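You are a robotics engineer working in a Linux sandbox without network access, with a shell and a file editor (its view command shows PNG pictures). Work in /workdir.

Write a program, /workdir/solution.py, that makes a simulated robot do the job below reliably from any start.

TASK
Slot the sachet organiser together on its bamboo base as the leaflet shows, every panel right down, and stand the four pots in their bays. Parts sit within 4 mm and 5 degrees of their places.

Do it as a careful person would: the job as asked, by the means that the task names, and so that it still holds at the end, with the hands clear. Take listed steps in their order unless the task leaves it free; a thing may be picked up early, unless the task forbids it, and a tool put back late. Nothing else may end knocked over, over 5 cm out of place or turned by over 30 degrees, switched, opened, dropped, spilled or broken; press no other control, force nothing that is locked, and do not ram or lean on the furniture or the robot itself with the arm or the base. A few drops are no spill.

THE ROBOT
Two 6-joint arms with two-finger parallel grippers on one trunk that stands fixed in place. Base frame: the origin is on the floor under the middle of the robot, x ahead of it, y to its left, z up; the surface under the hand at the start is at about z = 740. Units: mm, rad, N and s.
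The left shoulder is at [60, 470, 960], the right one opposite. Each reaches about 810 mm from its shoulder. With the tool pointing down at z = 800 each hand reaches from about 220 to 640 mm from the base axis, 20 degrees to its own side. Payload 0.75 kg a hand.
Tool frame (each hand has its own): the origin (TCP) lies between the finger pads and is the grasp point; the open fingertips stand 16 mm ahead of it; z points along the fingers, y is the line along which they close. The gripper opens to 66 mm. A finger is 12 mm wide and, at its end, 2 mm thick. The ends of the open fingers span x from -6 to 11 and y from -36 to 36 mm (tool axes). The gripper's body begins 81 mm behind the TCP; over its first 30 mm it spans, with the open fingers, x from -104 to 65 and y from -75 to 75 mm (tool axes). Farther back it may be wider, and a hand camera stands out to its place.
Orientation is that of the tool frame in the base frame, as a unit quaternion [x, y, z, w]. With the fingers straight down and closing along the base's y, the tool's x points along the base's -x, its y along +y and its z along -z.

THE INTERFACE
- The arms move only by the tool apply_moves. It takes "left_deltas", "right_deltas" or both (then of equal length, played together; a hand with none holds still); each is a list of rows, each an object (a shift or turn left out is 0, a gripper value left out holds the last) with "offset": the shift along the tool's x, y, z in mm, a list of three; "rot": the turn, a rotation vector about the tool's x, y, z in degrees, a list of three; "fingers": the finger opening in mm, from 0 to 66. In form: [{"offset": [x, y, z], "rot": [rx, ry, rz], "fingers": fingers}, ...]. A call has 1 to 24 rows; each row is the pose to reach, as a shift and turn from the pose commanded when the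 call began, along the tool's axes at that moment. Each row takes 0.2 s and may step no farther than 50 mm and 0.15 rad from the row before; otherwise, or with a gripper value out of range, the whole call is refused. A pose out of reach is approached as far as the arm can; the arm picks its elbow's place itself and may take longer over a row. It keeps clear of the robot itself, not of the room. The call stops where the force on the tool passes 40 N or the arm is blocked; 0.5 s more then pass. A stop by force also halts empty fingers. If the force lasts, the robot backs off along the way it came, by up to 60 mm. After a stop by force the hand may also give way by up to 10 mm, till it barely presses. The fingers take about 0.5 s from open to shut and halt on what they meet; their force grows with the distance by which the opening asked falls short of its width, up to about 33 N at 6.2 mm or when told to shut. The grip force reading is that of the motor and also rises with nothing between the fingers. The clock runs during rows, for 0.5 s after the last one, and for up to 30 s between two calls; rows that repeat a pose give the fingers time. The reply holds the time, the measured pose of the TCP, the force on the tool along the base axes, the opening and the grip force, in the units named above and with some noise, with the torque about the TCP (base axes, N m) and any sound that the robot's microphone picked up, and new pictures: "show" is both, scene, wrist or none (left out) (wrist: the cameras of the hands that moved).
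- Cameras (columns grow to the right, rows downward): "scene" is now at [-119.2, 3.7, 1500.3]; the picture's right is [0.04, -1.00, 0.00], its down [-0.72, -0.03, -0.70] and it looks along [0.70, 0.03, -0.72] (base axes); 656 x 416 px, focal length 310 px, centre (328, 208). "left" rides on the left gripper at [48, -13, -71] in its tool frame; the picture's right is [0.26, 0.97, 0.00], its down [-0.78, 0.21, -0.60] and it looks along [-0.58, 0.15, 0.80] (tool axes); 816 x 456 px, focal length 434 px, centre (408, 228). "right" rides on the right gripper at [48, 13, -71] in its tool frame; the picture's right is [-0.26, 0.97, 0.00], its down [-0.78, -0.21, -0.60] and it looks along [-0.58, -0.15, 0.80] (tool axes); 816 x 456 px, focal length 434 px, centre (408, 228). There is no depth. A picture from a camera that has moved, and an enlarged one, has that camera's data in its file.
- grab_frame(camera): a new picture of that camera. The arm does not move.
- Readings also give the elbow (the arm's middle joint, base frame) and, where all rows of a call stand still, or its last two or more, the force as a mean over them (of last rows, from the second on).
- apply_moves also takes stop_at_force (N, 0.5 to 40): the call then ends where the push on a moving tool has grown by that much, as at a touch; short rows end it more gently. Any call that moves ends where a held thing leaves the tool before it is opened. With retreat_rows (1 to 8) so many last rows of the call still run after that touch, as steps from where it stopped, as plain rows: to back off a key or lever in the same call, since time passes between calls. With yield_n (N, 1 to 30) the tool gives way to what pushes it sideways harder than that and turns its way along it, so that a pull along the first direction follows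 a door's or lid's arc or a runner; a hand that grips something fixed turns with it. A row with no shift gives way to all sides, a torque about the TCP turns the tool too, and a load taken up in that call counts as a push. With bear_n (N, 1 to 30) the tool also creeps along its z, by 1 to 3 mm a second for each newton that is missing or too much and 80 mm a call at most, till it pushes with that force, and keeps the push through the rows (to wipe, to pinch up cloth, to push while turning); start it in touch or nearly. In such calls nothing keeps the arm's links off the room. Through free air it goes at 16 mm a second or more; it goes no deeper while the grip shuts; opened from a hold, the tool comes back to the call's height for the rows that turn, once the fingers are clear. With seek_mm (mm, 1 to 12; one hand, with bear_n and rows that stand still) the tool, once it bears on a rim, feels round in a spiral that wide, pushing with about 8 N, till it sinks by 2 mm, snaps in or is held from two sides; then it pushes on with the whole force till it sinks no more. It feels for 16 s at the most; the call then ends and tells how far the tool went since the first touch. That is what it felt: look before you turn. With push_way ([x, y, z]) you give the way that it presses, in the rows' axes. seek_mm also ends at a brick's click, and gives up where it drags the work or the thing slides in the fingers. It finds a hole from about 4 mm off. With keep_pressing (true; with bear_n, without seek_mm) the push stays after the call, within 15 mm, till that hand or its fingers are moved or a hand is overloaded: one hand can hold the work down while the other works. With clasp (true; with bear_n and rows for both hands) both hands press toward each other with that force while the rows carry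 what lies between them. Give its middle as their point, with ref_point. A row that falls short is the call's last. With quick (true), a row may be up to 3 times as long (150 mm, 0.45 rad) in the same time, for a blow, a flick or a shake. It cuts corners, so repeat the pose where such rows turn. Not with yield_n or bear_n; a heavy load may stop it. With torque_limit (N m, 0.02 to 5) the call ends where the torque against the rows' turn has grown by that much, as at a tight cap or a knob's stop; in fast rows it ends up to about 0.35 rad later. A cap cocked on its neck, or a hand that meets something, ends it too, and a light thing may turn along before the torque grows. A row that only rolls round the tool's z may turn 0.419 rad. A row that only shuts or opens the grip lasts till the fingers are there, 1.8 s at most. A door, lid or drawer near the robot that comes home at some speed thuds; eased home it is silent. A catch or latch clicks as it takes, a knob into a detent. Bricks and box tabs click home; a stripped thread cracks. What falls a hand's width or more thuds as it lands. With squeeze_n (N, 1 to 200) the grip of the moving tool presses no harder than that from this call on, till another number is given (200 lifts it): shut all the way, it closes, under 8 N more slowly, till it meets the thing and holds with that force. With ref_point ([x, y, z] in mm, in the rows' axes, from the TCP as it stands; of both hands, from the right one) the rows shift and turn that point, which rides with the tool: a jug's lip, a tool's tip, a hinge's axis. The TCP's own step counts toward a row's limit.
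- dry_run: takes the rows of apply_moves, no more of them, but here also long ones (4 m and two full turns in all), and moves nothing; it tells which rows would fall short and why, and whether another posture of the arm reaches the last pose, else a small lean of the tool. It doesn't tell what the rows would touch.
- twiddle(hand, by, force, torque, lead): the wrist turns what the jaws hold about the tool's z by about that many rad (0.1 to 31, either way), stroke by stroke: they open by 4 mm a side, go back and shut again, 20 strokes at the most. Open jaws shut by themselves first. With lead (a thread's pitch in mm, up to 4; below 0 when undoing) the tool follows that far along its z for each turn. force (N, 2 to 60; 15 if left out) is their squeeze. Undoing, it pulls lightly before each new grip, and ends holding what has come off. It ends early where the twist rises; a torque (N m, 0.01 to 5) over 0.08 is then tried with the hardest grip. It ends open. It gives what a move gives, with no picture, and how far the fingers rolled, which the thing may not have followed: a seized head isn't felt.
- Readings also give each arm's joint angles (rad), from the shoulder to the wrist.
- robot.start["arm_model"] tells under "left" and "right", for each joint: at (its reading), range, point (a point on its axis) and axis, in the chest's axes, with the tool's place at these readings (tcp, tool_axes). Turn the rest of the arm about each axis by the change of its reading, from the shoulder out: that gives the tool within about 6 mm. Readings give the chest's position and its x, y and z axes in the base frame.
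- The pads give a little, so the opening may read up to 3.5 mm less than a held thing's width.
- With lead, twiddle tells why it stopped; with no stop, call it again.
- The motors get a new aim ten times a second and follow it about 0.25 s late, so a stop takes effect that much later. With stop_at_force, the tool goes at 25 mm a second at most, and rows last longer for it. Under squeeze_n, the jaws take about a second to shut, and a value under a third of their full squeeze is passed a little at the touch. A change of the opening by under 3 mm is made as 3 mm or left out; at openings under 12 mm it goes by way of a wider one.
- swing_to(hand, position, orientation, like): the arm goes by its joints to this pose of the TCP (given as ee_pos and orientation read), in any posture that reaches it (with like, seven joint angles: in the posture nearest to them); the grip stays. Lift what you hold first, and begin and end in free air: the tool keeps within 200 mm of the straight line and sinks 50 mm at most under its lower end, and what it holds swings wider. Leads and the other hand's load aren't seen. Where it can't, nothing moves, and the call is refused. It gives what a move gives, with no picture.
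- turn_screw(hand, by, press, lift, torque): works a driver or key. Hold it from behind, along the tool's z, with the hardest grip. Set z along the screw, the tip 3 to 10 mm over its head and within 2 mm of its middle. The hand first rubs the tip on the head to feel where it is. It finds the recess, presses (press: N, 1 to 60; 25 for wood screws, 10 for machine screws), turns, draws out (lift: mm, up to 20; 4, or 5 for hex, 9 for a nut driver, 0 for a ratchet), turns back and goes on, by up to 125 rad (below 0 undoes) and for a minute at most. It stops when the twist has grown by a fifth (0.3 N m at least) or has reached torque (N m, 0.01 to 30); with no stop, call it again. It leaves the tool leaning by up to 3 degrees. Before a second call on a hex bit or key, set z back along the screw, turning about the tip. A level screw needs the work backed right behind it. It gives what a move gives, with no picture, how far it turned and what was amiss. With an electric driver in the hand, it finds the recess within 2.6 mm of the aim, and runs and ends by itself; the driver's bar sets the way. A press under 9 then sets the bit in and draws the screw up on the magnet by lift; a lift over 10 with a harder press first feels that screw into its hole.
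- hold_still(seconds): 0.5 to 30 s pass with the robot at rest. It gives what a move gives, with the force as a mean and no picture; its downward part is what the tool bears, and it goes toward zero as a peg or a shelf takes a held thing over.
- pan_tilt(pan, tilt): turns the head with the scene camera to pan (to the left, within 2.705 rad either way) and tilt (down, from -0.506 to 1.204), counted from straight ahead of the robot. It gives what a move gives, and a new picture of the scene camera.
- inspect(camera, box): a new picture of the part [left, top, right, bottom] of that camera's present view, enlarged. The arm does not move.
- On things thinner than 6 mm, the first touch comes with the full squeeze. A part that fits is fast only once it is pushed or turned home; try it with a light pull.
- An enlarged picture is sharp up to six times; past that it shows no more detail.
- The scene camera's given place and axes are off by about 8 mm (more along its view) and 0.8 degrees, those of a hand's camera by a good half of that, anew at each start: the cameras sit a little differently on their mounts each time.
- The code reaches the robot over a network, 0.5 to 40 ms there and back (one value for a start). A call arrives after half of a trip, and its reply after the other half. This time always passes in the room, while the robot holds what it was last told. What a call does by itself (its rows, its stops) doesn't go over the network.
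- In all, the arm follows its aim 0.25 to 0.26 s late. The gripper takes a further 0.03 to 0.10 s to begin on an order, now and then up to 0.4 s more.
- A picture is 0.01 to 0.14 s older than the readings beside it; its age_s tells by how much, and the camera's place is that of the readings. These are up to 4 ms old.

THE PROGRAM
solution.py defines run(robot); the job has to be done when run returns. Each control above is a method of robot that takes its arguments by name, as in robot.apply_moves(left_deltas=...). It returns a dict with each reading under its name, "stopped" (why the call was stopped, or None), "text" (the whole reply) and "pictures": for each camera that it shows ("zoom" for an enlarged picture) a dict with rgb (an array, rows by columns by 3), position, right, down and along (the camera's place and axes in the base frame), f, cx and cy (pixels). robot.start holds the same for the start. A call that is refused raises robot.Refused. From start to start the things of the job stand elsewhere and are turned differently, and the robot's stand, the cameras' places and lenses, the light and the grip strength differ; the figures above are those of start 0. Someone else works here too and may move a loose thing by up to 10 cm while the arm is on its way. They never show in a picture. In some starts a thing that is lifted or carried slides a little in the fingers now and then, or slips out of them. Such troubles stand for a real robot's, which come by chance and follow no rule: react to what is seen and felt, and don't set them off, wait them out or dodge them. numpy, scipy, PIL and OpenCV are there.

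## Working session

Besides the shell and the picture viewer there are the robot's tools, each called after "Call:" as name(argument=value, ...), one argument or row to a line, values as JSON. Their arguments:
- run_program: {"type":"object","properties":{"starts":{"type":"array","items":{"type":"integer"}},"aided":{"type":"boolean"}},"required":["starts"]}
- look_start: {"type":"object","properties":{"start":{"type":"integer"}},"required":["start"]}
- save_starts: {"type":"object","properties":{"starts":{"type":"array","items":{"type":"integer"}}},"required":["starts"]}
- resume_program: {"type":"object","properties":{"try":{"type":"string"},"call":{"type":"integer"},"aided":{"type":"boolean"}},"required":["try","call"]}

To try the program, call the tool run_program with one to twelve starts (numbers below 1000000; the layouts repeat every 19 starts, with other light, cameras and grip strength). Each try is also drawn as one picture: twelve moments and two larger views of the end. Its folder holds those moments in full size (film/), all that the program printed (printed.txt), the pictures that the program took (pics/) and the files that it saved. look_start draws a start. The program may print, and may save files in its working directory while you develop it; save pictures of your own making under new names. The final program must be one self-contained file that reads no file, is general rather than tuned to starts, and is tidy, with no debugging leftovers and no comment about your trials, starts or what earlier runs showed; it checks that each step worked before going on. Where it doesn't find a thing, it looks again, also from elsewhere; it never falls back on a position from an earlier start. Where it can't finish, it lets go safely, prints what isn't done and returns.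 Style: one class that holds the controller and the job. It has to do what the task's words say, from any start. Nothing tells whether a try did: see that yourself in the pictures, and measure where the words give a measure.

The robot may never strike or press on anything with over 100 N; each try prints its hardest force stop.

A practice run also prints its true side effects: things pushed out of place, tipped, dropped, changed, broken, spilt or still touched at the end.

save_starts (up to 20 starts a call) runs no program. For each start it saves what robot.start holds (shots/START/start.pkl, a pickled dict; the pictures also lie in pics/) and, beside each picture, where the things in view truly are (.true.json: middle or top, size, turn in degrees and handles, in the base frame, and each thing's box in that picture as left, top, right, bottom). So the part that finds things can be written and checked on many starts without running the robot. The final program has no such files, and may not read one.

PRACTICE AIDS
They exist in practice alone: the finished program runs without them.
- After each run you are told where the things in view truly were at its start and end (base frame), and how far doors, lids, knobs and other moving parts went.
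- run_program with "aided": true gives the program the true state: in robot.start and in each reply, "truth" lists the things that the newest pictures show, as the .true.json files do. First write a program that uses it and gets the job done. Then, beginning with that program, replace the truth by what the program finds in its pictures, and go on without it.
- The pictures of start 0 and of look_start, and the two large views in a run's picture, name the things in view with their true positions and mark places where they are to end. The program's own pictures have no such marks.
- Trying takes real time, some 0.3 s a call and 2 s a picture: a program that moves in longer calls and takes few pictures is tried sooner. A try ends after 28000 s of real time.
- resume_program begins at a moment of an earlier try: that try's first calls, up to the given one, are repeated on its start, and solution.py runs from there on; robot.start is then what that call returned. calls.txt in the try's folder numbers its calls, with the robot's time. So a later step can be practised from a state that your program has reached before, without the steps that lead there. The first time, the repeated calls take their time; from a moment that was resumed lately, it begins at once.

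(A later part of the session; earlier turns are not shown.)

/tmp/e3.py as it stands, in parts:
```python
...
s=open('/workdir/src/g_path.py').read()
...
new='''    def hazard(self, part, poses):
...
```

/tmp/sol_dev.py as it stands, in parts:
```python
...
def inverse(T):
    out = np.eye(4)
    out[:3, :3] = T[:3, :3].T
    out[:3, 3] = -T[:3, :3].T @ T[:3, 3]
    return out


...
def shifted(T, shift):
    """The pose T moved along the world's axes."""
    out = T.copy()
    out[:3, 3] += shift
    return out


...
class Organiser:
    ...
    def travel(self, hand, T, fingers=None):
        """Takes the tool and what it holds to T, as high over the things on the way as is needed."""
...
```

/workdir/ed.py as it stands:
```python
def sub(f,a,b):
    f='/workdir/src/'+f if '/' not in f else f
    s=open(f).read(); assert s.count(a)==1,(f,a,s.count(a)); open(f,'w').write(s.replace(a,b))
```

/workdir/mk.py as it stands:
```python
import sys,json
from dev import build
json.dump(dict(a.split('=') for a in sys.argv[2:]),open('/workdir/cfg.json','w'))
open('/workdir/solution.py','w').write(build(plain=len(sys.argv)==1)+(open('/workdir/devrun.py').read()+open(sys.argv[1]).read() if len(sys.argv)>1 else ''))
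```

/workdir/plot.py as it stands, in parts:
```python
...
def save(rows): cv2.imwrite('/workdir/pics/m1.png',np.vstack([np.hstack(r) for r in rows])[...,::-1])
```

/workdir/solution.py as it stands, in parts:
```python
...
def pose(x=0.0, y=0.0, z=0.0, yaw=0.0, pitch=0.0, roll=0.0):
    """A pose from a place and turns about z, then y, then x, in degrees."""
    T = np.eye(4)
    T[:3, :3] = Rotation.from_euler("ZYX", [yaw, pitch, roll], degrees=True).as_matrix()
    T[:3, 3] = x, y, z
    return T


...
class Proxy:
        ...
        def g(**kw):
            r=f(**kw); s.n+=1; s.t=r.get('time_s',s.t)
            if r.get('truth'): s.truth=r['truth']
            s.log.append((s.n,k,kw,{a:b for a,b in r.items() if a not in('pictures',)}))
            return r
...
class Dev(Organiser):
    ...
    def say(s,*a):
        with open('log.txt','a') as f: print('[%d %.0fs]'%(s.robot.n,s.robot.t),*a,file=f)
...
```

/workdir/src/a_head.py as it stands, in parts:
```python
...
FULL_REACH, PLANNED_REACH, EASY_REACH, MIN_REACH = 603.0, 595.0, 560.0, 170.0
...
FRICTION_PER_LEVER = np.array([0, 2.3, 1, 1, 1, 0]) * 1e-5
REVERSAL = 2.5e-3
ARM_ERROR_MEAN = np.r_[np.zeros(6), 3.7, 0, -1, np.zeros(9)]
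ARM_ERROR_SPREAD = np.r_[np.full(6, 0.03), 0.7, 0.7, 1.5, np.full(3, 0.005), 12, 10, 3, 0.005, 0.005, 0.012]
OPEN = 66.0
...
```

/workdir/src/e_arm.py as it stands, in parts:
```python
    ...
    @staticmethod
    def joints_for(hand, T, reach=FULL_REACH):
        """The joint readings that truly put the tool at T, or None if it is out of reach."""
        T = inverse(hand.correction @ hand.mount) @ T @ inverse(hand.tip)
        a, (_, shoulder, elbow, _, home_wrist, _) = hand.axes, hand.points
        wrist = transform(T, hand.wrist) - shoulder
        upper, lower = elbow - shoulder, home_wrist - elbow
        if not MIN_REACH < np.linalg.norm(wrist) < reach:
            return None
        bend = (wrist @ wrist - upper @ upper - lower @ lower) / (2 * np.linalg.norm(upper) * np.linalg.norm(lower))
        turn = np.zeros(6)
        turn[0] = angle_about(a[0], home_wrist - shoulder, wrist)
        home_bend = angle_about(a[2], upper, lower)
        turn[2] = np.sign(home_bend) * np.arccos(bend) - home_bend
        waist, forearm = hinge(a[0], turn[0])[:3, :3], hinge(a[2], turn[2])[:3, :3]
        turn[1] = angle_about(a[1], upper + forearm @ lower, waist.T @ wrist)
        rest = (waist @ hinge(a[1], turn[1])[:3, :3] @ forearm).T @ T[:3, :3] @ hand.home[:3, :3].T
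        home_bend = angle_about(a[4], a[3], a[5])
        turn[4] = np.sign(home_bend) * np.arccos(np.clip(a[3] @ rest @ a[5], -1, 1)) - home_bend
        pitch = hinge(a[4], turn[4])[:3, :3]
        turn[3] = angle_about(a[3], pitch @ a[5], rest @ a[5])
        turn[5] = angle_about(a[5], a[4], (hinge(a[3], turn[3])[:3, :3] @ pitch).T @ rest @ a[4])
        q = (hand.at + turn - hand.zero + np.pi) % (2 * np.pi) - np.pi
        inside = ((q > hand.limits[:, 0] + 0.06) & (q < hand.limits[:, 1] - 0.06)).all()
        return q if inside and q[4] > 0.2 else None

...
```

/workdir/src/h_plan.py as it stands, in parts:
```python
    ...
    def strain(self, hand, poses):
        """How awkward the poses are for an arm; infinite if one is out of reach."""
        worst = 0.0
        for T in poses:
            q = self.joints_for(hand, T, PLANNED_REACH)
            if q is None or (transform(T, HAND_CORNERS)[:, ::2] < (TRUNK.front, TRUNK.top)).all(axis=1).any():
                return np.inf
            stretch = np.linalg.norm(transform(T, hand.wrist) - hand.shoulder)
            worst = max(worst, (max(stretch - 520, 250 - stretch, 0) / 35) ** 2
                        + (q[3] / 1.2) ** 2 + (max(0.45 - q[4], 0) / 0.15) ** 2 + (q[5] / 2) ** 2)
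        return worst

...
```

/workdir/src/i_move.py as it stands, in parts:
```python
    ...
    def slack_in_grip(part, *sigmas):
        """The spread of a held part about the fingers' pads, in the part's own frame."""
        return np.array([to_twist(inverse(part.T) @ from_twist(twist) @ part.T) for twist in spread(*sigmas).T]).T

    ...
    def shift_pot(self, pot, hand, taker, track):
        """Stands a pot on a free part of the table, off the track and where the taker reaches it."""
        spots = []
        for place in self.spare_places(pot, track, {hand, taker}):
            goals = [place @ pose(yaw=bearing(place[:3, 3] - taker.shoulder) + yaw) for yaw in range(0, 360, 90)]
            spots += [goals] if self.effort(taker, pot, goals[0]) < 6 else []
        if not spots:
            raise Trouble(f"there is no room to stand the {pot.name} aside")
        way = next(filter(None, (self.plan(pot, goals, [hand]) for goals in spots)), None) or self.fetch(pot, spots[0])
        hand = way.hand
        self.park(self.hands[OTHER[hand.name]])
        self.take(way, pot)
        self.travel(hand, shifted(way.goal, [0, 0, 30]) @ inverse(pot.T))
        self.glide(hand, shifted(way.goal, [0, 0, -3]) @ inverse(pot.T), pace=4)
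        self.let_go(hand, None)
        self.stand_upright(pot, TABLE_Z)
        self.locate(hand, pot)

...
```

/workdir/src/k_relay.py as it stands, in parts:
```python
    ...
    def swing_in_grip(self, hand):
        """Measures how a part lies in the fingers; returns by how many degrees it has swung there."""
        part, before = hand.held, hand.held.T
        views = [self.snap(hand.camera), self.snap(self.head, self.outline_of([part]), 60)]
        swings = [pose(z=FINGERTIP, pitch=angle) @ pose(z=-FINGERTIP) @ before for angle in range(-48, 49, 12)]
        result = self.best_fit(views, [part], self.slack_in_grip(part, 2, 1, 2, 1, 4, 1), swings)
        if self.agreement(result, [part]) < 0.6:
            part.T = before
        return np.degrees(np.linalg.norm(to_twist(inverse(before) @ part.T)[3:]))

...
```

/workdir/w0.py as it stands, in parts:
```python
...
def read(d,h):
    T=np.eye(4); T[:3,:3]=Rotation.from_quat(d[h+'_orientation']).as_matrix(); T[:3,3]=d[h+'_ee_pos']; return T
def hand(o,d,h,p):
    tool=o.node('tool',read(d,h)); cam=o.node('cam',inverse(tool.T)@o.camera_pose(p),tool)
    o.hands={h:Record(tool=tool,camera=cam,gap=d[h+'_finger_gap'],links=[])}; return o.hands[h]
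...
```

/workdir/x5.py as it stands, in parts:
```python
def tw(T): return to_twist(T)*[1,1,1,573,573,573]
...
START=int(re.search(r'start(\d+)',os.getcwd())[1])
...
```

```bash
cd /workdir; cat > /tmp/e1.py <<'E'
from ed import sub
sub('e_arm.py','def joints_for(hand, T, reach=FULL_REACH):','def joints_for(hand, T, reach=FULL_REACH, margin=0.06):')
sub('e_arm.py','''        inside = ((q > hand.limits[:, 0] + 0.06) & (q < hand.limits[:, 1] - 0.06)).all()
        return q if inside and q[4] > 0.2 else None''','''        inside = ((q > hand.limits[:, 0] + margin) & (q < hand.limits[:, 1] - margin)).all()
        return q if inside and q[4] > STRAIGHT_WRIST + margin else None''')
sub('h_plan.py','q = self.joints_for(hand, T, PLANNED_REACH)','q = self.joints_for(hand, T, PLANNED_REACH, 0.11)')
sub('a_head.py','REVERSAL = 2.5e-3\n','REVERSAL = 2.5e-3\nSTRAIGHT_WRIST = 0.14\n')
sub('i_move.py','''        self.travel(hand, shifted(way.goal, [0, 0, 30]) @ inverse(pot.T))
''','''        self.travel(hand, shifted(way.goal, [0, 0, 30]) @ inverse(pot.T))
        self.swing_in_grip(hand)
''')
sub('k_relay.py','self.slack_in_grip(part, 2, 1, 2, 1, 4, 1)','self.slack_in_grip(part, 4, 1, 4, 1, 4, 1)')
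E
python3 - <<'E'
exec(open('/tmp/e1.py').read())
E
cat x7.py; cat devrun.py; cat dev.py
```

```text
# the job with parts let fall at random moments
exec(open('/workdir/x5.py').read())
class Test(Log):
    rows=None
    def drive(s,hand,path,fingers=None):
        if s.rows is not None and hand.held is s.target:
            if s.rows<len(path):
                k=s.rows; s.rows=None; part=hand.held
                s.say('DROP',part.name,'row',k,'of',len(path),'at',s.tool_at(hand,path[k])[:3,3])
                s.droprows(hand,list(path[:k+3]),k,hand.hold.grip.opening)
                raise Trouble('injected drop')
            s.rows-=len(path)
        super().drive(hand,path,fingers)
    def droprows(s,hand,path,k,opening):
        if k>20: Log.drive(s,hand,path[:k-10]); path=path[k-10:]; k=10
        rows=[]
        for j,q in enumerate(path):
            hand.lag=np.clip(hand.lag+(q-hand.aim)/REVERSAL,-1,1); hand.aim=q; T=s.command_for(hand,q); t=to_twist(inverse(hand.command)@T)
            rows.append({'offset':t[:3].tolist(),'rot':np.degrees(t[3:]).tolist()})
            if j>=k: rows[-1]['fingers']=float(opening)
        s.take_reading(s.robot.apply_moves(**{hand.name+'_deltas':rows})); s.take_command()
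    def sight(s,part):
        if s.rows is not None and part is s.target:
            s.rows=0; h=s.holder_of(part); s.drive(h,[h.aim]*3)
        return super().sight(part)
    def put_in(s,part):
        if not hasattr(s,'drops'):
            g=np.random.default_rng(START); kinds=CFG.get('kinds','dwp')
            s.drops={p:int(g.integers(7,int(CFG.get('last',28)))) for p in [{'d':s.dividers,'w':s.walls,'p':s.pots}[k][g.integers(0,{'d':5,'w':3,'p':4}[k])] for k in kinds]}
        if part in s.drops: s.target,s.rows=part,s.drops.pop(part)
        super().put_in(part)
    def approach(s,way,part,distance):
        if not hasattr(s,'napp'): s.napp=0; s.g=np.random.default_rng(START+1000); s.movedat=s.g.choice(np.arange(1,20),int(CFG.get('moves',0)),replace=False)
        s.napp+=1
        if s.napp in s.movedat and CFG.get('moves') and not s.holder_of(part):
            root=part.parent or part
            if s.g.random()<.3 and s.arranged: root=s.base
            if s.stands_on_table(root):
                for k in range(200):
                    a=s.g.uniform(0,6.28); d=s.g.uniform(25,100); T=shifted(root.T@pose(yaw=s.g.normal(0,5)),[d*np.cos(a),d*np.sin(a),0])
                    if s.distance_to(T,root.shape,s.surface_round(root)).min()>10 and s.inset(transform(T,root.shape.corners)).min()>5:
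                        s.say('TROUBLE model moved',root.name,T[:2,3]-root.T[:2,3]); root.T=T; break
        return super().approach(way,part,distance)

# ---------------------------------------------------------------- development wrapper
import sys, os, pickle, time, json, traceback
sys.path.insert(0,'/workdir')
from dev import draw
from PIL import Image
np.set_printoptions(precision=1,suppress=True,linewidth=200)
CFG=json.load(open('/workdir/cfg.json'))
class Proxy:
    def __init__(s,robot): s._r=robot; s.start=robot.start; s.Refused=robot.Refused; s.n=0; s.truth=robot.start.get('truth'); s.log=[]; s.t=robot.start.get('time_s',0)
    def __getattr__(s,k):
        f=getattr(s._r,k)
        def g(**kw):
            r=f(**kw); s.n+=1; s.t=r.get('time_s',s.t)
            if r.get('truth'): s.truth=r['truth']
            s.log.append((s.n,k,kw,{a:b for a,b in r.items() if a not in('pictures',)}))
            return r
        return g
class Pk(pickle.Pickler):
    def reducer_override(s,o):
        if type(o).__name__=='Record' and not isinstance(o,type): return (mkrec,(),dict(vars(o)))
        return NotImplemented
import dev
dev.Record=Record; mkrec=dev.mkrec
class Dev(Organiser):
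    nfit=0; tag=''
    def say(s,*a):
        with open('log.txt','a') as f: print('[%d %.0fs]'%(s.robot.n,s.robot.t),*a,file=f)
    def fit(s,views,things,free,guesses=24):
        r=super().fit(views,things,free,guesses); s.nfit+=1; s.last=r
        if s.tag and hasattr(r,'groups'):
            os.makedirs('ov',exist_ok=True)
            for k,v in enumerate(views): Image.fromarray(draw(s,v,r)).save('ov/%04d_%03d_%s_%s.jpg'%(s.robot.n,s.nfit,s.tag,v.camera.name),quality=88)
        return r
    def shares(s,r): return ' '.join('%s %.2f/%d'%(t.name.replace(' ','_'),v.share,v.count) for t,v in r.seen.items() if v.count)
    def save(s,name):
        d={k:v for k,v in vars(s).items() if k not in('robot','last')}; d['reading']={k:v for k,v in s.reading.items() if k!='pictures'}
        with open('ck_%s.pkl'%name,'wb') as f: Pk(f).dump((s.robot.n,d))
        s.say('checkpoint',name)
    @classmethod
    def make(cls,robot):
        p=Proxy(robot)
        if not CFG.get('resume'): return cls(p)
        s=cls.__new__(cls); p.n,d=pickle.load(open(CFG['resume'],'rb')); vars(s).update(d); s.robot=p; return s
def run(robot):
    s=Test.make(robot)
    try: s.go()
    except Exception as e:
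        s.say(traceback.format_exc()); s.save('end'); print('EXC',repr(e),'after',getattr(s,'stage',[''])[-1:])
    pickle.dump(s.robot.log,open('calls.pkl','wb'))
import importlib,sys,pickle,numpy as np,cv2,glob,json
np.set_printoptions(precision=2,suppress=True,linewidth=200)
from dump import mont
def build(parts=None,plain=False):
    fs=sorted(glob.glob('/workdir/src/[a-z]_*.py'))
    if parts: fs=[f for f in fs if f.split('/')[-1][0] in parts]
    s=''.join(open(f).read() for f in fs)
    return s if plain else s.replace('        covariance = np.linalg.inv(information)\n','        result.groups = groups\n        covariance = np.linalg.inv(information)\n')
def module(parts=None):
    import types
    m=types.ModuleType('sol'); open('/tmp/sol_dev.py','w').write(build(parts)); exec(compile(build(parts),'/tmp/sol_dev.py','exec'),m.__dict__); return m
def draw(o,view,res=None,things=None,gamma=0.7,S=1):
    im=(255*(np.clip(view.rgb,0,255)/255)**gamma).astype(np.uint8)
    im=cv2.resize(im,None,fx=S,fy=S,interpolation=cv2.INTER_CUBIC)
    gs=[g for g in res.groups if g.view is view] if res else [o.visible_edges(view,t,o.robot_depth(view)) for t in things]
    for g in gs:
        p=o.project(view,g.points)[0]
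        for k,q in enumerate(p):
            f=g.found[k] if res else True
            c=((0,200,255) if g.crease[k] else (0,255,0)) if f else ((255,0,255) if g.crease[k] else (255,0,0))
            cv2.circle(im,(int((q[0]*S-.5)*8),int((q[1]*S-.5)*8)),8,c,-1,cv2.LINE_AA,3)
    return im
def log(run): return pickle.load(open(f'/workdir/runs/{run}/log.pkl','rb'))
def mkrec(): return Record()
```

```bash
cd /workdir; cat > x8.py <<'E'
# the job with the model of a carried pot put off by some mm, to check that its slide is measured
exec(open('/workdir/x5.py').read())
class Test(Log):
    def swing_in_grip(s,hand):
        if hand.held in s.pots:
            true=hand.held.T; g=np.random.default_rng(START+s.robot.n)
            hand.held.T=pose(g.uniform(-4,4),0,-g.uniform(5,10))@true
            r=super().swing_in_grip(hand); s.say('SLIDE left over',tw(hand.held.T@inverse(true))); return r
        return super().swing_in_grip(hand)
E
python3 mk.py x8.py; python3 -c "import ast;ast.parse(open('solution.py').read())"; cat /tmp/syn_a.txt /tmp/syn_b.txt | wc -l; grep -c TROUBLE /tmp/syn_?.txt; cat t40.py | head -30
```

```text
71
/tmp/syn_a.txt:0
/tmp/syn_b.txt:0
from w2 import *
import glob,traceback
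# carrying hazard in the whole job, dry, on surveyed states of all layouts
class H(Dry):
    def follow(s,hand,corners,pace,fingers=None):
        p=hand.held
        if p in s.parts:
            Q=np.vstack([np.linspace(a,b,8,endpoint=False) for a,b in zip(corners,corners[1:])]+corners[-1:])
            C=np.array([transform(s.tool_at(hand,q)@p.T,p.shape.corners) for q in Q]); t=np.c_[C.mean(1)[:,:2],C[...,2].min(1)]
            r=np.clip((t[1:,2]-780)/80,.03,1)*np.clip(.5-s.inset(t[1:])/400,0,1); d=np.linalg.norm(np.diff(t,axis=0),axis=1)
            s.acc+=[r@d,d.sum()]; s.top=max(s.top,t[:,2].max()-740); s.track.append(t)
        super().follow(hand,corners,pace,fingers)
    def grip(s,way,part): s.acc=np.zeros(2); s.top=0; s.track=[]; super().grip(way,part)
    def let_go(s,hand,parent):
        p=hand.held; super().let_go(hand,parent)
        if p in s.parts: s.car.append((p.name,hand.name,parent is None,*s.acc,s.top,np.vstack(s.track)))
    def travel(s,*a):
        t=time.time(); super().travel(*a); s.tt+=time.time()-t
fs={}
for f in sorted(glob.glob('runs/0*/ck_prepared.pkl')):
    if int(f[5:8])>=21 or int(f.split('start')[1].split('/')[0])%19 not in fs: fs[int(f.split('start')[1].split('/')[0])%19]=f
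tot=[];res={}
for k,f in sorted(fs.items()):
    if sys.argv[2:] and str(k) not in sys.argv[2:]: continue
    o=load(f.split('/')[1],'prepared',H); t=time.time(); o.take_stock=lambda:None; o.car=[]; o.tt=0; o.arranged=False; err=''
    try: o.arrange() if sys.argv[1]=='a' else o.work()
    except Exception as e: err='TROUBLE '+(traceback.format_exc()[-300:] if not isinstance(e,Trouble) else str(e))
    mx=max(float(x.split(' c')[-1]) for x in o.out if x.startswith('grip'))
    sh=[c for c in o.car if c[2]]; rest=[c for c in o.car if not c[2]]; tot.append([sum(c[3] for c in sh),sum(c[3] for c in rest),sum(c[3]/c[4] for c in sh),mx])
    print('%2d %2.0fs tr%2.0fs'%(k,time.time()-t,o.tt),' '.join('%s%s %3.0f/%3.0f h%3.0f>%.0f,%.0f'%(c[0][0].upper(),c[1][0],c[3],c[4],c[5],*c[6][-1,:2]) for c in sh),'| rest %.0f max c%.1f'%(tot[-1][1],mx),err,flush=True); res[k]=(f,o.car)
```

Call:
run_program(
  starts=[84,86,87,90],
  aided=true,
)

```text
start 84: the program ran to its end; ended at 770 s after 532 calls; force stops 0; side effects: none; picture: runs/027_start84/film.png
truly, at the start (base frame, mm): organiser base middle [535.0, 119.0, 749.0], turned -85.0 degrees; organiser divider middle [587.0, 480.0, 800.0], turned -77.0 degrees; organiser divider middle [596.0, 443.0, 800.0], turned -77.0 degrees; organiser divider middle [604.0, 406.0, 800.0], turned -77.0 degrees; organiser divider middle [613.0, 369.0, 800.0], turned -77.0 degrees; organiser divider middle [622.0, 332.0, 800.0], turned -77.0 degrees; notched organiser wall middle [567.0, -106.0, 767.0], turned 7.0 degrees; low organiser wall middle [576.0, -186.0, 778.0], turned 7.0 degrees; tall organiser wall middle [571.0, -146.0, 790.0], turned 7.0 degrees; yellow sugar pot middle [653.0, -319.0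, 799.0], turned -26.0 degrees; green tea pot middle [378.0, 150.0, 799.0], turned -50.0 degrees; blue coffee pot middle [410.0, -320.0, 799.0], turned -51.0 degrees; red straw pot middle [370.0, -9.0, 799.0], turned -19.0 degrees; wall holder middle [571.0, -146.0, 748.0], turned -83.0 degrees
truly, at the end (base frame, mm): organiser base middle [423.0, 79.0, 749.0], turned -89.0 degrees; organiser divider middle [425.0, -45.0, 800.0], turned -89.0 degrees; organiser divider middle [424.0, 17.0, 800.0], turned -89.0 degrees; organiser divider middle [423.0, 79.0, 800.0], turned -89.0 degrees; organiser divider middle [421.0, 141.0, 800.0], turned -89.0 degrees; organiser divider middle [420.0, 203.0, 800.0], turned -89.0 degrees; notched organiser wall middle [360.0, 78.0, 781.0], turned 91.0 degrees; low organiser wall middle [422.0, 79.0, 792.0], turned 91.0 degrees; tall organiser wall middle [484.0, 80.0, 804.0], turned 91.0 degrees; yellow sugar pot middle [451.0, 172.0, 817.0], turned 1.0 degrees; green tea pot middle [454.0, 110.0, 817.0], turned -89.0 degrees; blue coffee pot middle [455.0, 49.0, 817.0], turned 2.0 degrees; red straw pot middle [455.0, -13.0, 817.0], turned 92.0 degrees
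The organiser is together and the pots stand in their bays.

start 86: the program ran to its end; ended at 803 s after 548 calls; force stops 0; side effects: none; picture: runs/027_start86/film.png
truly, at the start (base frame, mm): organiser base middle [476.0, 49.0, 749.0], turned -91.0 degrees; organiser divider middle [553.0, 448.0, 800.0], turned -98.0 degrees; organiser divider middle [548.0, 410.0, 800.0], turned -98.0 degrees; organiser divider middle [543.0, 372.0, 800.0], turned -98.0 degrees; organiser divider middle [537.0, 335.0, 800.0], turned -98.0 degrees; organiser divider middle [532.0, 297.0, 800.0], turned -98.0 degrees; notched organiser wall middle [420.0, -173.0, 767.0], turned -7.0 degrees; low organiser wall middle [411.0, -252.0, 778.0], turned -7.0 degrees; tall organiser wall middle [415.0, -213.0, 790.0], turned -7.0 degrees; yellow sugar pot middle [523.0, -392.0, 799.0], turned 94.0 degrees; green tea pot middle [332.0, 156.0, 799.0], turned 102.0 degrees; blue coffee pot middle [371.0, -411.0, 799.0], turned 129.0 degrees; red straw pot middle [326.0, -59.0, 799.0], turned -35.0 degrees; wall holder middle [415.0, -213.0, 748.0], turned -97.0 degrees; divider holder middle [543.0, 372.0, 749.0], turned -98.0 degrees; leaflet middle [727.0, 14.0, 873.0], turned -102.0 degrees
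truly, at the end (base frame, mm): organiser base middle [359.0, 72.0, 749.0], turned -102.0 degrees; organiser divider middle [333.0, -50.0, 800.0], turned -102.0 degrees; organiser divider middle [345.0, 11.0, 800.0], turned -102.0 degrees; organiser divider middle [358.0, 71.0, 800.0], turned -102.0 degrees; organiser divider middle [371.0, 132.0, 800.0], turned -102.0 degrees; organiser divider middle [384.0, 193.0, 800.0], turned -102.0 degrees; notched organiser wall middle [297.0, 84.0, 781.0], turned 78.0 degrees; low organiser wall middle [358.0, 71.0, 792.0], turned 78.0 degrees; tall organiser wall middle [419.0, 59.0, 804.0], turned 78.0 degrees; yellow sugar pot middle [408.0, 156.0, 817.0], turned 78.0 degrees; green tea pot middle [395.0, 94.0, 817.0], turned 79.0 degrees; blue coffee pot middle [383.0, 34.0, 817.0], turned -102.0 degrees; red straw pot middle [369.0, -26.0, 817.0], turned -102.0 degrees
Mishap: the right arm was stopped: stopped in row 9 (right hand): the held thing left the tool; the commanded pose is now the measured one.
The organiser is together and the pots stand in their bays.

start 87: the program ran to its end; ended at 761 s after 518 calls; force stops 0; side effects: none; picture: runs/027_start87/film.png
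truly, at the start (base frame, mm): organiser base middle [489.0, 7.0, 749.0], turned -83.0 degrees; organiser divider middle [373.0, 364.0, 800.0], turned -88.0 degrees; organiser divider middle [375.0, 326.0, 800.0], turned -88.0 degrees; organiser divider middle [376.0, 288.0, 800.0], turned -88.0 degrees; organiser divider middle [377.0, 250.0, 800.0], turned -88.0 degrees; organiser divider middle [379.0, 212.0, 800.0], turned -88.0 degrees; notched organiser wall middle [411.0, -196.0, 767.0], turned -2.0 degrees; low organiser wall middle [409.0, -275.0, 778.0], turned -2.0 degrees; tall organiser wall middle [410.0, -235.0, 790.0], turned -2.0 degrees; yellow sugar pot middle [629.0, -401.0, 799.0], turned -81.0 degrees; green tea pot middle [320.0, 69.0, 799.0], turned 175.0 degrees; blue coffee pot middle [514.0, -430.0, 799.0], turned -171.0 degrees; red straw pot middle [303.0, -117.0, 799.0], turned 157.0 degrees; wall holder middle [410.0, -235.0, 748.0], turned -92.0 degrees; divider holder middle [376.0, 288.0, 749.0], turned -88.0 degrees; leaflet middle [750.0, 68.0, 873.0], turned -103.0 degrees
truly, at the end (base frame, mm): organiser base middle [339.0, 18.0, 749.0], turned -95.0 degrees; organiser divider middle [329.0, -106.0, 800.0], turned -95.0 degrees; organiser divider middle [334.0, -44.0, 800.0], turned -95.0 degrees; organiser divider middle [339.0, 18.0, 800.0], turned -95.0 degrees; organiser divider middle [345.0, 80.0, 800.0], turned -95.0 degrees; organiser divider middle [350.0, 141.0, 800.0], turned -95.0 degrees; notched organiser wall middle [277.0, 23.0, 781.0], turned 85.0 degrees; low organiser wall middle [339.0, 18.0, 792.0], turned 85.0 degrees; tall organiser wall middle [401.0, 12.0, 804.0], turned 85.0 degrees; yellow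 sugar pot middle [379.0, 109.0, 817.0], turned 85.0 degrees; green tea pot middle [373.0, 44.0, 817.0], turned 175.0 degrees; blue coffee pot middle [367.0, -15.0, 817.0], turned -95.0 degrees; red straw pot middle [363.0, -78.0, 817.0], turned 175.0 degrees
The organiser is together and the pots stand in their bays.

start 90: the program ran to its end; ended at 931 s after 648 calls; force stops 0; side effects: none; picture: runs/027_start90/film.png
truly, at the start (base frame, mm): organiser base middle [455.0, 150.0, 749.0], turned -90.0 degrees; organiser divider middle [440.0, 539.0, 800.0], turned -106.0 degrees; organiser divider middle [429.0, 503.0, 800.0], turned -106.0 degrees; organiser divider middle [418.0, 466.0, 800.0], turned -106.0 degrees; organiser divider middle [407.0, 430.0, 800.0], turned -106.0 degrees; organiser divider middle [397.0, 393.0, 800.0], turned -106.0 degrees; notched organiser wall middle [434.0, -70.0, 767.0], turned 3.0 degrees; low organiser wall middle [439.0, -150.0, 778.0], turned 3.0 degrees; tall organiser wall middle [436.0, -110.0, 790.0], turned 3.0 degrees; yellow sugar pot middle [560.0, -227.0, 799.0], turned 7.0 degrees; green tea pot middle [321.0, 205.0, 799.0], turned -165.0 degrees; blue coffee pot middle [463.0, -267.0, 799.0], turned -179.0 degrees; red straw pot middle [299.0, 60.0, 799.0], turned 52.0 degrees; divider holder middle [418.0, 466.0, 749.0], turned -106.0 degrees; wall holder middle [436.0, -110.0, 748.0], turned -87.0 degrees; leaflet middle [767.0, 173.0, 873.0], turned -97.0 degrees
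truly, at the end (base frame, mm): organiser base middle [325.0, 121.0, 749.0], turned -89.0 degrees; organiser divider middle [326.0, -3.0, 800.0], turned -89.0 degrees; organiser divider middle [325.0, 59.0, 800.0], turned -89.0 degrees; organiser divider middle [325.0, 121.0, 800.0], turned -89.0 degrees; organiser divider middle [324.0, 183.0, 800.0], turned -89.0 degrees; organiser divider middle [323.0, 245.0, 800.0], turned -89.0 degrees; notched organiser wall middle [263.0, 120.0, 781.0], turned 91.0 degrees; low organiser wall middle [325.0, 121.0, 793.0], turned 91.0 degrees; tall organiser wall middle [387.0, 122.0, 804.0], turned 91.0 degrees; yellow sugar pot middle [356.0, 214.0, 817.0], turned 91.0 degrees; green tea pot middle [356.0, 151.0, 817.0], turned -179.0 degrees; blue coffee pot middle [357.0, 92.0, 817.0], turned -179.0 degrees; red straw pot middle [356.0, 27.0, 817.0], turned 1.0 degrees; divider holder middle [418.0, 466.0, 749.0], turned -106.0 degrees
Mishap: the tall wall catches on its way down.
The organiser is together and the pots stand in their bays.
```

```bash
cd /workdir; for s in 84 86 87 90; do echo == $s; grep -E "SLIDE|SWING|TROUBLE|WIDE" runs/027_start$s/log.txt | cut -c1-220; done; grep -B14 -A12 "catches" runs/027_start90/log.txt | cut -c1-200
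```

```text
== 84
[73 94s] SWING 0.8 [ 1.8  0.1  8.8 -5.8 -4.9 -2.9]
[73 94s] SLIDE left over [ 0.3  0.  -0.3 -5.8 -4.9 -2.9]
[92 128s] SWING 0.8 [-4.  -0.2  8.8  7.5 -1.   3.3]
[92 128s] SLIDE left over [-0.7 -0.1 -0.4  7.5 -1.   3.3]
[108 153s] SWING 0.7 [-0.1 -0.1  5.1 -4.6 -4.9  1.2]
[108 153s] SLIDE left over [ 0.2 -0.1 -0.3 -4.6 -4.9  1.2]
[126 190s] SWING 1.3 [-3.5  0.   7.9 -9.7 -9.   2.2]
[126 190s] SLIDE left over [ 0.3 -0.1 -0.4 -9.7 -9.   2.2]
== 86
[71 93s] SWING 0.5 [ 1.6  0.   9.2 -4.6 -0.5 -1.9]
[71 93s] SLIDE left over [ 0.1 -0.   0.1 -4.6 -0.5 -1.9]
[89 128s] SWING 0.9 [ 3.  -0.1  7.4  5.3  6.7  3.3]
[89 128s] SLIDE left over [-0.6 -0.  -0.   5.3  6.7  3.3]
[333 496s] look-WIDE base [ 0.2 -0.2  0.   0.   0.   0. ] notche [ -2.3  -0.9 -15.2  -7.5  23.6  -4.9] l 0.9/0.4 r 1.5/1.8 | 0.87/653 0.80/364 min 0.66
[403 584s] TROUBLE Trouble('the right arm was stopped: stopped in row 9 (right hand): the held thing left the tool; the commanded pose is now the measured one') at ['put_in', 'put_in', 'travel', 'follow', 'drive']
[435 644s] SWING 2.6 [  1.7   0.7   7.4  -6.8 -24.7   5. ]
[435 644s] SLIDE left over [ -0.7   0.6   2.2  -6.8 -24.7   5. ]
== 87
[72 102s] SWING 0.8 [ 2.3  0.  14.6 -2.1 -8.1 -0.2]
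[72 102s] SLIDE left over [ 0.6  0.   5.3 -2.1 -8.1 -0.2]
[89 132s] SWING 1.0 [-3.  -0.2  9.2  7.1 -2.2  6.4]
[89 132s] SLIDE left over [ 0.4 -0.1  0.1  7.1 -2.2  6.4]
== 90
[73 102s] SWING 0.6 [ 0.2 -0.   8.1  0.3  3.2  5.2]
[73 102s] SLIDE left over [-0.1 -0.  -0.5  0.3  3.2  5.2]
[91 135s] SWING 1.5 [-3.  -0.3  9.1  4.7 -9.6 10. ]
[91 135s] SLIDE left over [ 0.5 -0.2 -0.6  4.7 -9.6 10. ]
[110 168s] SWING 0.9 [-2.8  0.   8.3 -8.3 -4.5 -0.2]
[110 168s] SLIDE left over [-0.3 -0.1 -0.7 -8.3 -4.5 -0.2]
[128 205s] SWING 1.3 [ -2.2   0.   13.1  -1.8 -12.5   1.6]
[128 205s] SLIDE left over [  1.4   0.    4.6  -1.8 -12.5   1.6]
[257 403s] look-WIDE base [ 0.1  0.1  0.   0.   0.  -0.2] divide [ 11.7   0.8 -21.9   5.8 -55.7   0.8] l 2.5/5.6 r 2.1/2.1 | 0.93/941 0.73/293 min 0.73
[398 588s] TROUBLE Trouble('the tall wall catches on its way down') at ['put_in', 'put_in', 'lower_in', 'pass_ledge']
[360 552s] look base [-0.2  0.3  0.   0.   0.  -0. ] tall w [-0.6 -0.  -0.2  1.2  9.1 -1.8] l 1.1/3.3 r 0.6/3.9 | 0.81/446 0.67/465 min 0.17
[360 552s]   sight tall wall 51.9 [  0.9  -8.3  51.1  -7.2  -3.2 -13.3] [[3.1, -0.3, 12.9]]
[364 554s] look base [ 0.2 -0.3  0.   0.   0.   0.7] tall w [-1.   0.3 -0.3  1.4  2.7  3.5] l 1.2/3.9 r 0.9/3.8 | 0.74/430 0.72/512 min 0.25
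[364 554s]   sight tall wall 65.4 [ -1.   -9.8  65.3  -5.2   0.6 -10.6] [[1.9, 0.1, -5.3]]
[373 566s]   settle 8 [-2.2 -6.   1.  -2.2 -3.3  0.5]
[377 568s] look base [-0.1  0.2  0.   0.   0.  -0.2] tall w [-0.9 -0.5 -0.2 -3.2  6.2 -4.6] l 1.2/2.6 r 1.1/4.3 | 0.72/457 0.66/473 min 0.31
[377 568s]   sight tall wall 52.5 [  0.8  -8.7  50.8  -9.8  -6.8 -17.7] [[0.0, -4.7, 10.0]]
[381 571s] look base [ 0.4 -0.   0.   0.   0.  -0.3] tall w [-1.6  0.5 -0.   2.7  1.9  7.1] l 2.3/2.4 r 1.6/0.7 | 0.72/429 0.77/511 min 0.30
[381 571s]   sight tall wall 67.4 [ -1.4 -10.5  66.8  -9.4  -2.4 -12.2] [[0.1, -0.8, -4.7]]
[390 583s]   settle 8 [-2.2 -6.5  1.4 -2.1 -3.4  0.9]
[394 586s] look base [-0.3  0.1  0.   0.   0.   0.3] tall w [-0.1 -1.3 -0.4 -6.7  6.  -9.4] l 1.4/3.3 r 1.3/2.5 | 0.72/457 0.70/458 min 0.33
[394 586s]   sight tall wall 51.9 [  0.4  -8.7  50.   -8.6  -7.5 -20.2] [[-1.6, -3.4, 9.4]]
[398 588s] look base [ 0.1 -0.1  0.   0.   0.   0.4] tall w [-1.   1.2  0.4  5.   0.9  7.6] l 0.3/0.8 r 0.8/1.5 | 0.73/434 0.74/515 min 0.35
[398 588s]   sight tall wall 68.7 [ -0.2 -10.   66.8  -6.4  -7.3 -14.4] [[2.9, 2.6, -4.4]]
[398 588s] TROUBLE Trouble('the tall wall catches on its way down') at ['put_in', 'put_in', 'lower_in', 'pass_ledge']
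[398 588s] checkpoint trouble1
[398 588s] STOCK
[404 606s] find base True fits 1 [-0.4 -0.2  1. ] 0.77
[405 606s] find divider holder True fits 1 [ 0.5 -0.1  0.5] 1.00
[406 606s] find wall holder True fits 1 [ 0.1  0.3 -0.6] 0.93
[407 606s] find yellow pot True fits 1 [-0.1  0.3 -0.7] 0.91
[408 606s] find green pot True fits 1 [-0.1  1.4 -3.7] 0.88
[409 606s] find blue pot True fits 1 [ 0.1 -0.1  0.8] 1.00
[410 606s] find red pot True fits 1 [-0.1 -0.  -1.7] 0.91
[410 606s] PUT tall wall
[410 606s] checkpoint put7
[416 618s] look base [ 0.2  0.   0.   0.   0.  -0.9] tall w [-2.3  1.8 -9.4  6.  27.3  3.8] l 2.1/3.9 r 1.5/4.8 | 0.76/386 0.78/556 min 0.56
```

```bash
cd /workdir; awk '/PUT tall wall/{f=1} f' runs/027_start90/log.txt | head -62 | cut -c1-200; ls runs/027_start90/ov | awk -F_ '$1>330 && $1<425'
```

```text
[308 484s] PUT tall wall
[308 484s] checkpoint put6
[309 490s] TAKE tall wall right w4 tilt 35 tips [-14.   0.  67.] cost 6.2
[313 495s] look wall h [-0.2 -1.2  0.   0.   0.   0.5] r 1.0/2.1 | 0.93/162 0.89/140 min 0.89
[315 499s] grip right tall wall 3.2 32.4
[321 510s] look base [-0.1  0.1  0.   0.   0.   0.7] tall w [  0.1  -2.1  -5.1 -15.7  15.7  -6.3] l 1.5/2.9 r 0.8/11.0 | 0.75/378 0.85/546 min 0.53
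[321 510s]   sight tall wall 107.6 [ -5.2  -8.9 101.8 -15.6  24.4 -24.5] [[-7.6, -12.0, -1.6]]
[326 518s]   settle 4 [-0.8 -0.5 -0.8 -0.8  0.2 -0.8]
[330 520s] look base [-0.2 -0.2  0.   0.   0.  -1.2] tall w [-1.6  0.4 -0.5  6.   4.  -3.8] l 0.4/2.4 r 2.1/5.3 | 0.71/411 0.72/559 min 0.04
[330 520s]   sight tall wall 84.3 [-0.7 -2.1 83.8  2.3  1.9 -4.5] [[0.8, 0.2, 1.6]]
[339 533s]   settle 8 [-2.7 -5.3 -0.8 -2.6 -2.1 -0.9]
[343 535s] look base [-0.1  0.1  0.   0.   0.   0. ] tall w [ 1.3 -0.6 -0.4 -1.7  5.4 -3. ] l 1.3/1.6 r 2.0/3.7 | 0.74/447 0.69/467 min 0.13
[343 535s]   sight tall wall 51.9 [  0.6  -7.5  50.6  -8.4  -5.2 -14.9] [[-3.1, -6.4, 8.9]]
[347 538s] look base [ 0.1 -0.2  0.   0.   0.  -0. ] tall w [-0.3  0.7 -0.3  4.   2.7  7.7] l 1.0/1.8 r 0.6/0.6 | 0.73/431 0.75/506 min 0.11
[347 538s]   sight tall wall 65.4 [-0.6 -7.7 65.1 -2.6 -0.9 -9. ] [[1.0, -0.2, -4.8]]
[356 549s]   settle 8 [-3.  -6.2  0.3 -3.  -4.1  0.5]
[360 552s] look base [-0.2  0.3  0.   0.   0.  -0. ] tall w [-0.6 -0.  -0.2  1.2  9.1 -1.8] l 1.1/3.3 r 0.6/3.9 | 0.81/446 0.67/465 min 0.17
[360 552s]   sight tall wall 51.9 [  0.9  -8.3  51.1  -7.2  -3.2 -13.3] [[3.1, -0.3, 12.9]]
[364 554s] look base [ 0.2 -0.3  0.   0.   0.   0.7] tall w [-1.   0.3 -0.3  1.4  2.7  3.5] l 1.2/3.9 r 0.9/3.8 | 0.74/430 0.72/512 min 0.25
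[364 554s]   sight tall wall 65.4 [ -1.   -9.8  65.3  -5.2   0.6 -10.6] [[1.9, 0.1, -5.3]]
[373 566s]   settle 8 [-2.2 -6.   1.  -2.2 -3.3  0.5]
[377 568s] look base [-0.1  0.2  0.   0.   0.  -0.2] tall w [-0.9 -0.5 -0.2 -3.2  6.2 -4.6] l 1.2/2.6 r 1.1/4.3 | 0.72/457 0.66/473 min 0.31
[377 568s]   sight tall wall 52.5 [  0.8  -8.7  50.8  -9.8  -6.8 -17.7] [[0.0, -4.7, 10.0]]
[381 571s] look base [ 0.4 -0.   0.   0.   0.  -0.3] tall w [-1.6  0.5 -0.   2.7  1.9  7.1] l 2.3/2.4 r 1.6/0.7 | 0.72/429 0.77/511 min 0.30
[381 571s]   sight tall wall 67.4 [ -1.4 -10.5  66.8  -9.4  -2.4 -12.2] [[0.1, -0.8, -4.7]]
[390 583s]   settle 8 [-2.2 -6.5  1.4 -2.1 -3.4  0.9]
[394 586s] look base [-0.3  0.1  0.   0.   0.   0.3] tall w [-0.1 -1.3 -0.4 -6.7  6.  -9.4] l 1.4/3.3 r 1.3/2.5 | 0.72/457 0.70/458 min 0.33
[394 586s]   sight tall wall 51.9 [  0.4  -8.7  50.   -8.6  -7.5 -20.2] [[-1.6, -3.4, 9.4]]
[398 588s] look base [ 0.1 -0.1  0.   0.   0.   0.4] tall w [-1.   1.2  0.4  5.   0.9  7.6] l 0.3/0.8 r 0.8/1.5 | 0.73/434 0.74/515 min 0.35
[398 588s]   sight tall wall 68.7 [ -0.2 -10.   66.8  -6.4  -7.3 -14.4] [[2.9, 2.6, -4.4]]
[398 588s] TROUBLE Trouble('the tall wall catches on its way down') at ['put_in', 'put_in', 'lower_in', 'pass_ledge']
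[398 588s] checkpoint trouble1
[398 588s] STOCK
[404 606s] find base True fits 1 [-0.4 -0.2  1. ] 0.77
[405 606s] find divider holder True fits 1 [ 0.5 -0.1  0.5] 1.00
[406 606s] find wall holder True fits 1 [ 0.1  0.3 -0.6] 0.93
[407 606s] find yellow pot True fits 1 [-0.1  0.3 -0.7] 0.91
[408 606s] find green pot True fits 1 [-0.1  1.4 -3.7] 0.88
[409 606s] find blue pot True fits 1 [ 0.1 -0.1  0.8] 1.00
[410 606s] find red pot True fits 1 [-0.1 -0.  -1.7] 0.91
[410 606s] PUT tall wall
[410 606s] checkpoint put7
[416 618s] look base [ 0.2  0.   0.   0.   0.  -0.9] tall w [-2.3  1.8 -9.4  6.  27.3  3.8] l 2.1/3.9 r 1.5/4.8 | 0.76/386 0.78/556 min 0.56
[416 618s]   sight tall wall 106.4 [-1.4  2.8 98.7  1.  31.6  1.8] [[-8.1, -11.3, -2.4]]
[417 621s]   settle 0 [-0.2  0.6 -1.5 -0.2  0.1 -0.2]
[421 623s] look base [-0.  -0.   0.   0.   0.   0.3] tall w [ 0.5 -0.2 -0.2 -0.2  0.3  0.4] l 0.4/0.7 r 0.7/0.6 | 0.74/420 0.73/557 min 0.57
[421 623s]   sight tall wall 80.3 [ 0.3  1.4 79.8  2.1  2.1 -1.1] [[1.0, 1.9, 1.9]]
[422 627s]   settle 0 [-0.1 -0.1 -2.  -0.1  1.1 -1.1]
[426 629s] look base [-0.1  0.5  0.   0.   0.  -0.4] tall w [ 0.2 -0.4 -0.7  0.1 -0.4  3.2] l 1.4/1.8 r 0.6/3.8 | 0.73/473 0.76/417 min 0.48
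[426 629s]   sight tall wall 34.6 [-0.   0.1 34.2  1.3  1.7 -0.7] [[0.4, 0.5, 2.1]]
[430 632s] look base [ 0.1  0.1  0.   0.   0.  -0.3] tall w [-2.   0.1 -0.   2.5  0.4 -0.2] l 1.0/1.6 r 1.8/3.3 | 0.67/468 0.70/348 min 0.50
[430 632s]   sight tall wall -0.3 [-0.  -0.5 -0.7  2.7 -1.6  1.4] [[-0.1, -1.6, 5.5]]
[436 639s] look base [ 0.2  0.1  0.   0.   0.  -0.9] tall w [ 0.1  0.5  0.9 -4.4  6.  -2.2] l 1.8/2.2 r 0.3/1.2 | 0.55/473 0.83/416 min 0.55
[436 639s]   sight tall wall 1.2 [ 0.1 -0.   0.2 -1.6  4.4 -0.9] []
[436 639s] PUT low wall
[436 639s] checkpoint put8
[436 639s] TAKE low wall right w4 tilt 20 tips [-76.   0.  44.] cost 5.0
[440 647s] look wall h [-0.  -0.1  0.   0.   0.  -0.1] r 0.9/3.0 | 0.91/226 0.95/186 min 0.91
[443 652s] grip right low wall 3.2 33.4
[449 664s] look base [-0.2 -0.3  0.   0.   0.   2.3] low wa [-0.  -0.3  0.9 -0.6 -0.5 -1.9] l 0.9/3.0 r 2.1/2.3 | 0.77/746 0.77/464 min 0.60
[449 664s]   sight low wall 83.0 [ 1.1  0.1 83.  -2.6 -0.3 -1.1] [[1.9, 1.4, 1.4]]
[451 668s]   settle 1 [-0.5 -0.1 -1.2 -0.5  0.3 -0.4]
0343_122_look_left.jpg
0343_122_look_right.jpg
0343_122_look_scene.jpg
0347_123_look_left.jpg
0347_123_look_right.jpg
0347_123_look_scene.jpg
0360_124_look_left.jpg
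0360_124_look_right.jpg
0360_124_look_scene.jpg
0364_125_look_left.jpg
0364_125_look_right.jpg
0364_125_look_scene.jpg
0377_126_look_left.jpg
0377_126_look_right.jpg
0377_126_look_scene.jpg
0381_127_look_left.jpg
0381_127_look_right.jpg
0381_127_look_scene.jpg
0394_128_look_left.jpg
0394_128_look_right.jpg
0394_128_look_scene.jpg
0398_129_look_left.jpg
0398_129_look_right.jpg
0398_129_look_scene.jpg
0416_137_look_left.jpg
0416_137_look_right.jpg
0416_137_look_scene.jpg
0421_138_look_left.jpg
0421_138_look_right.jpg
0421_138_look_scene.jpg
```

```bash
cd /workdir; cat mont.py | head -20; python3 - <<'E'
from PIL import Image
import glob
fs=[]
for n in ('0321','0330','0343'):
    for c in ('left','right'): fs.append(glob.glob('runs/027_start90/ov/%s_*_%s.jpg'%(n,c))[0])
ims=[Image.open(f) for f in fs]; print([i.size for i in ims])
W,H=816,456
o=Image.new('RGB',(2*W,3*H))
for k,i in enumerate(ims): o.paste(i.resize((W,H)),(k%2*W,k//2*H))
o.save('/tmp/m.png')
E
```

```text
import sys
from PIL import Image
def mont(files,out,cols=2,scale=1.0):
    ims=[Image.open(f).convert('RGB') for f in files]
    w=int(max(i.width for i in ims)*scale); h=int(max(i.height for i in ims)*scale)
    rows=(len(ims)+cols-1)//cols
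    W=Image.new('RGB',(w*cols,h*rows))
    for k,im in enumerate(ims):
        W.paste(im.resize((int(im.width*scale),int(im.height*scale)),Image.LANCZOS),((k%cols)*w,(k//cols)*h))
    W.save(out)
if __name__=='__main__':
    mont(sys.argv[4:],sys.argv[1],int(sys.argv[2]),float(sys.argv[3]))
[(816, 456), (816, 456), (816, 456), (816, 456), (816, 456), (816, 456)]
```

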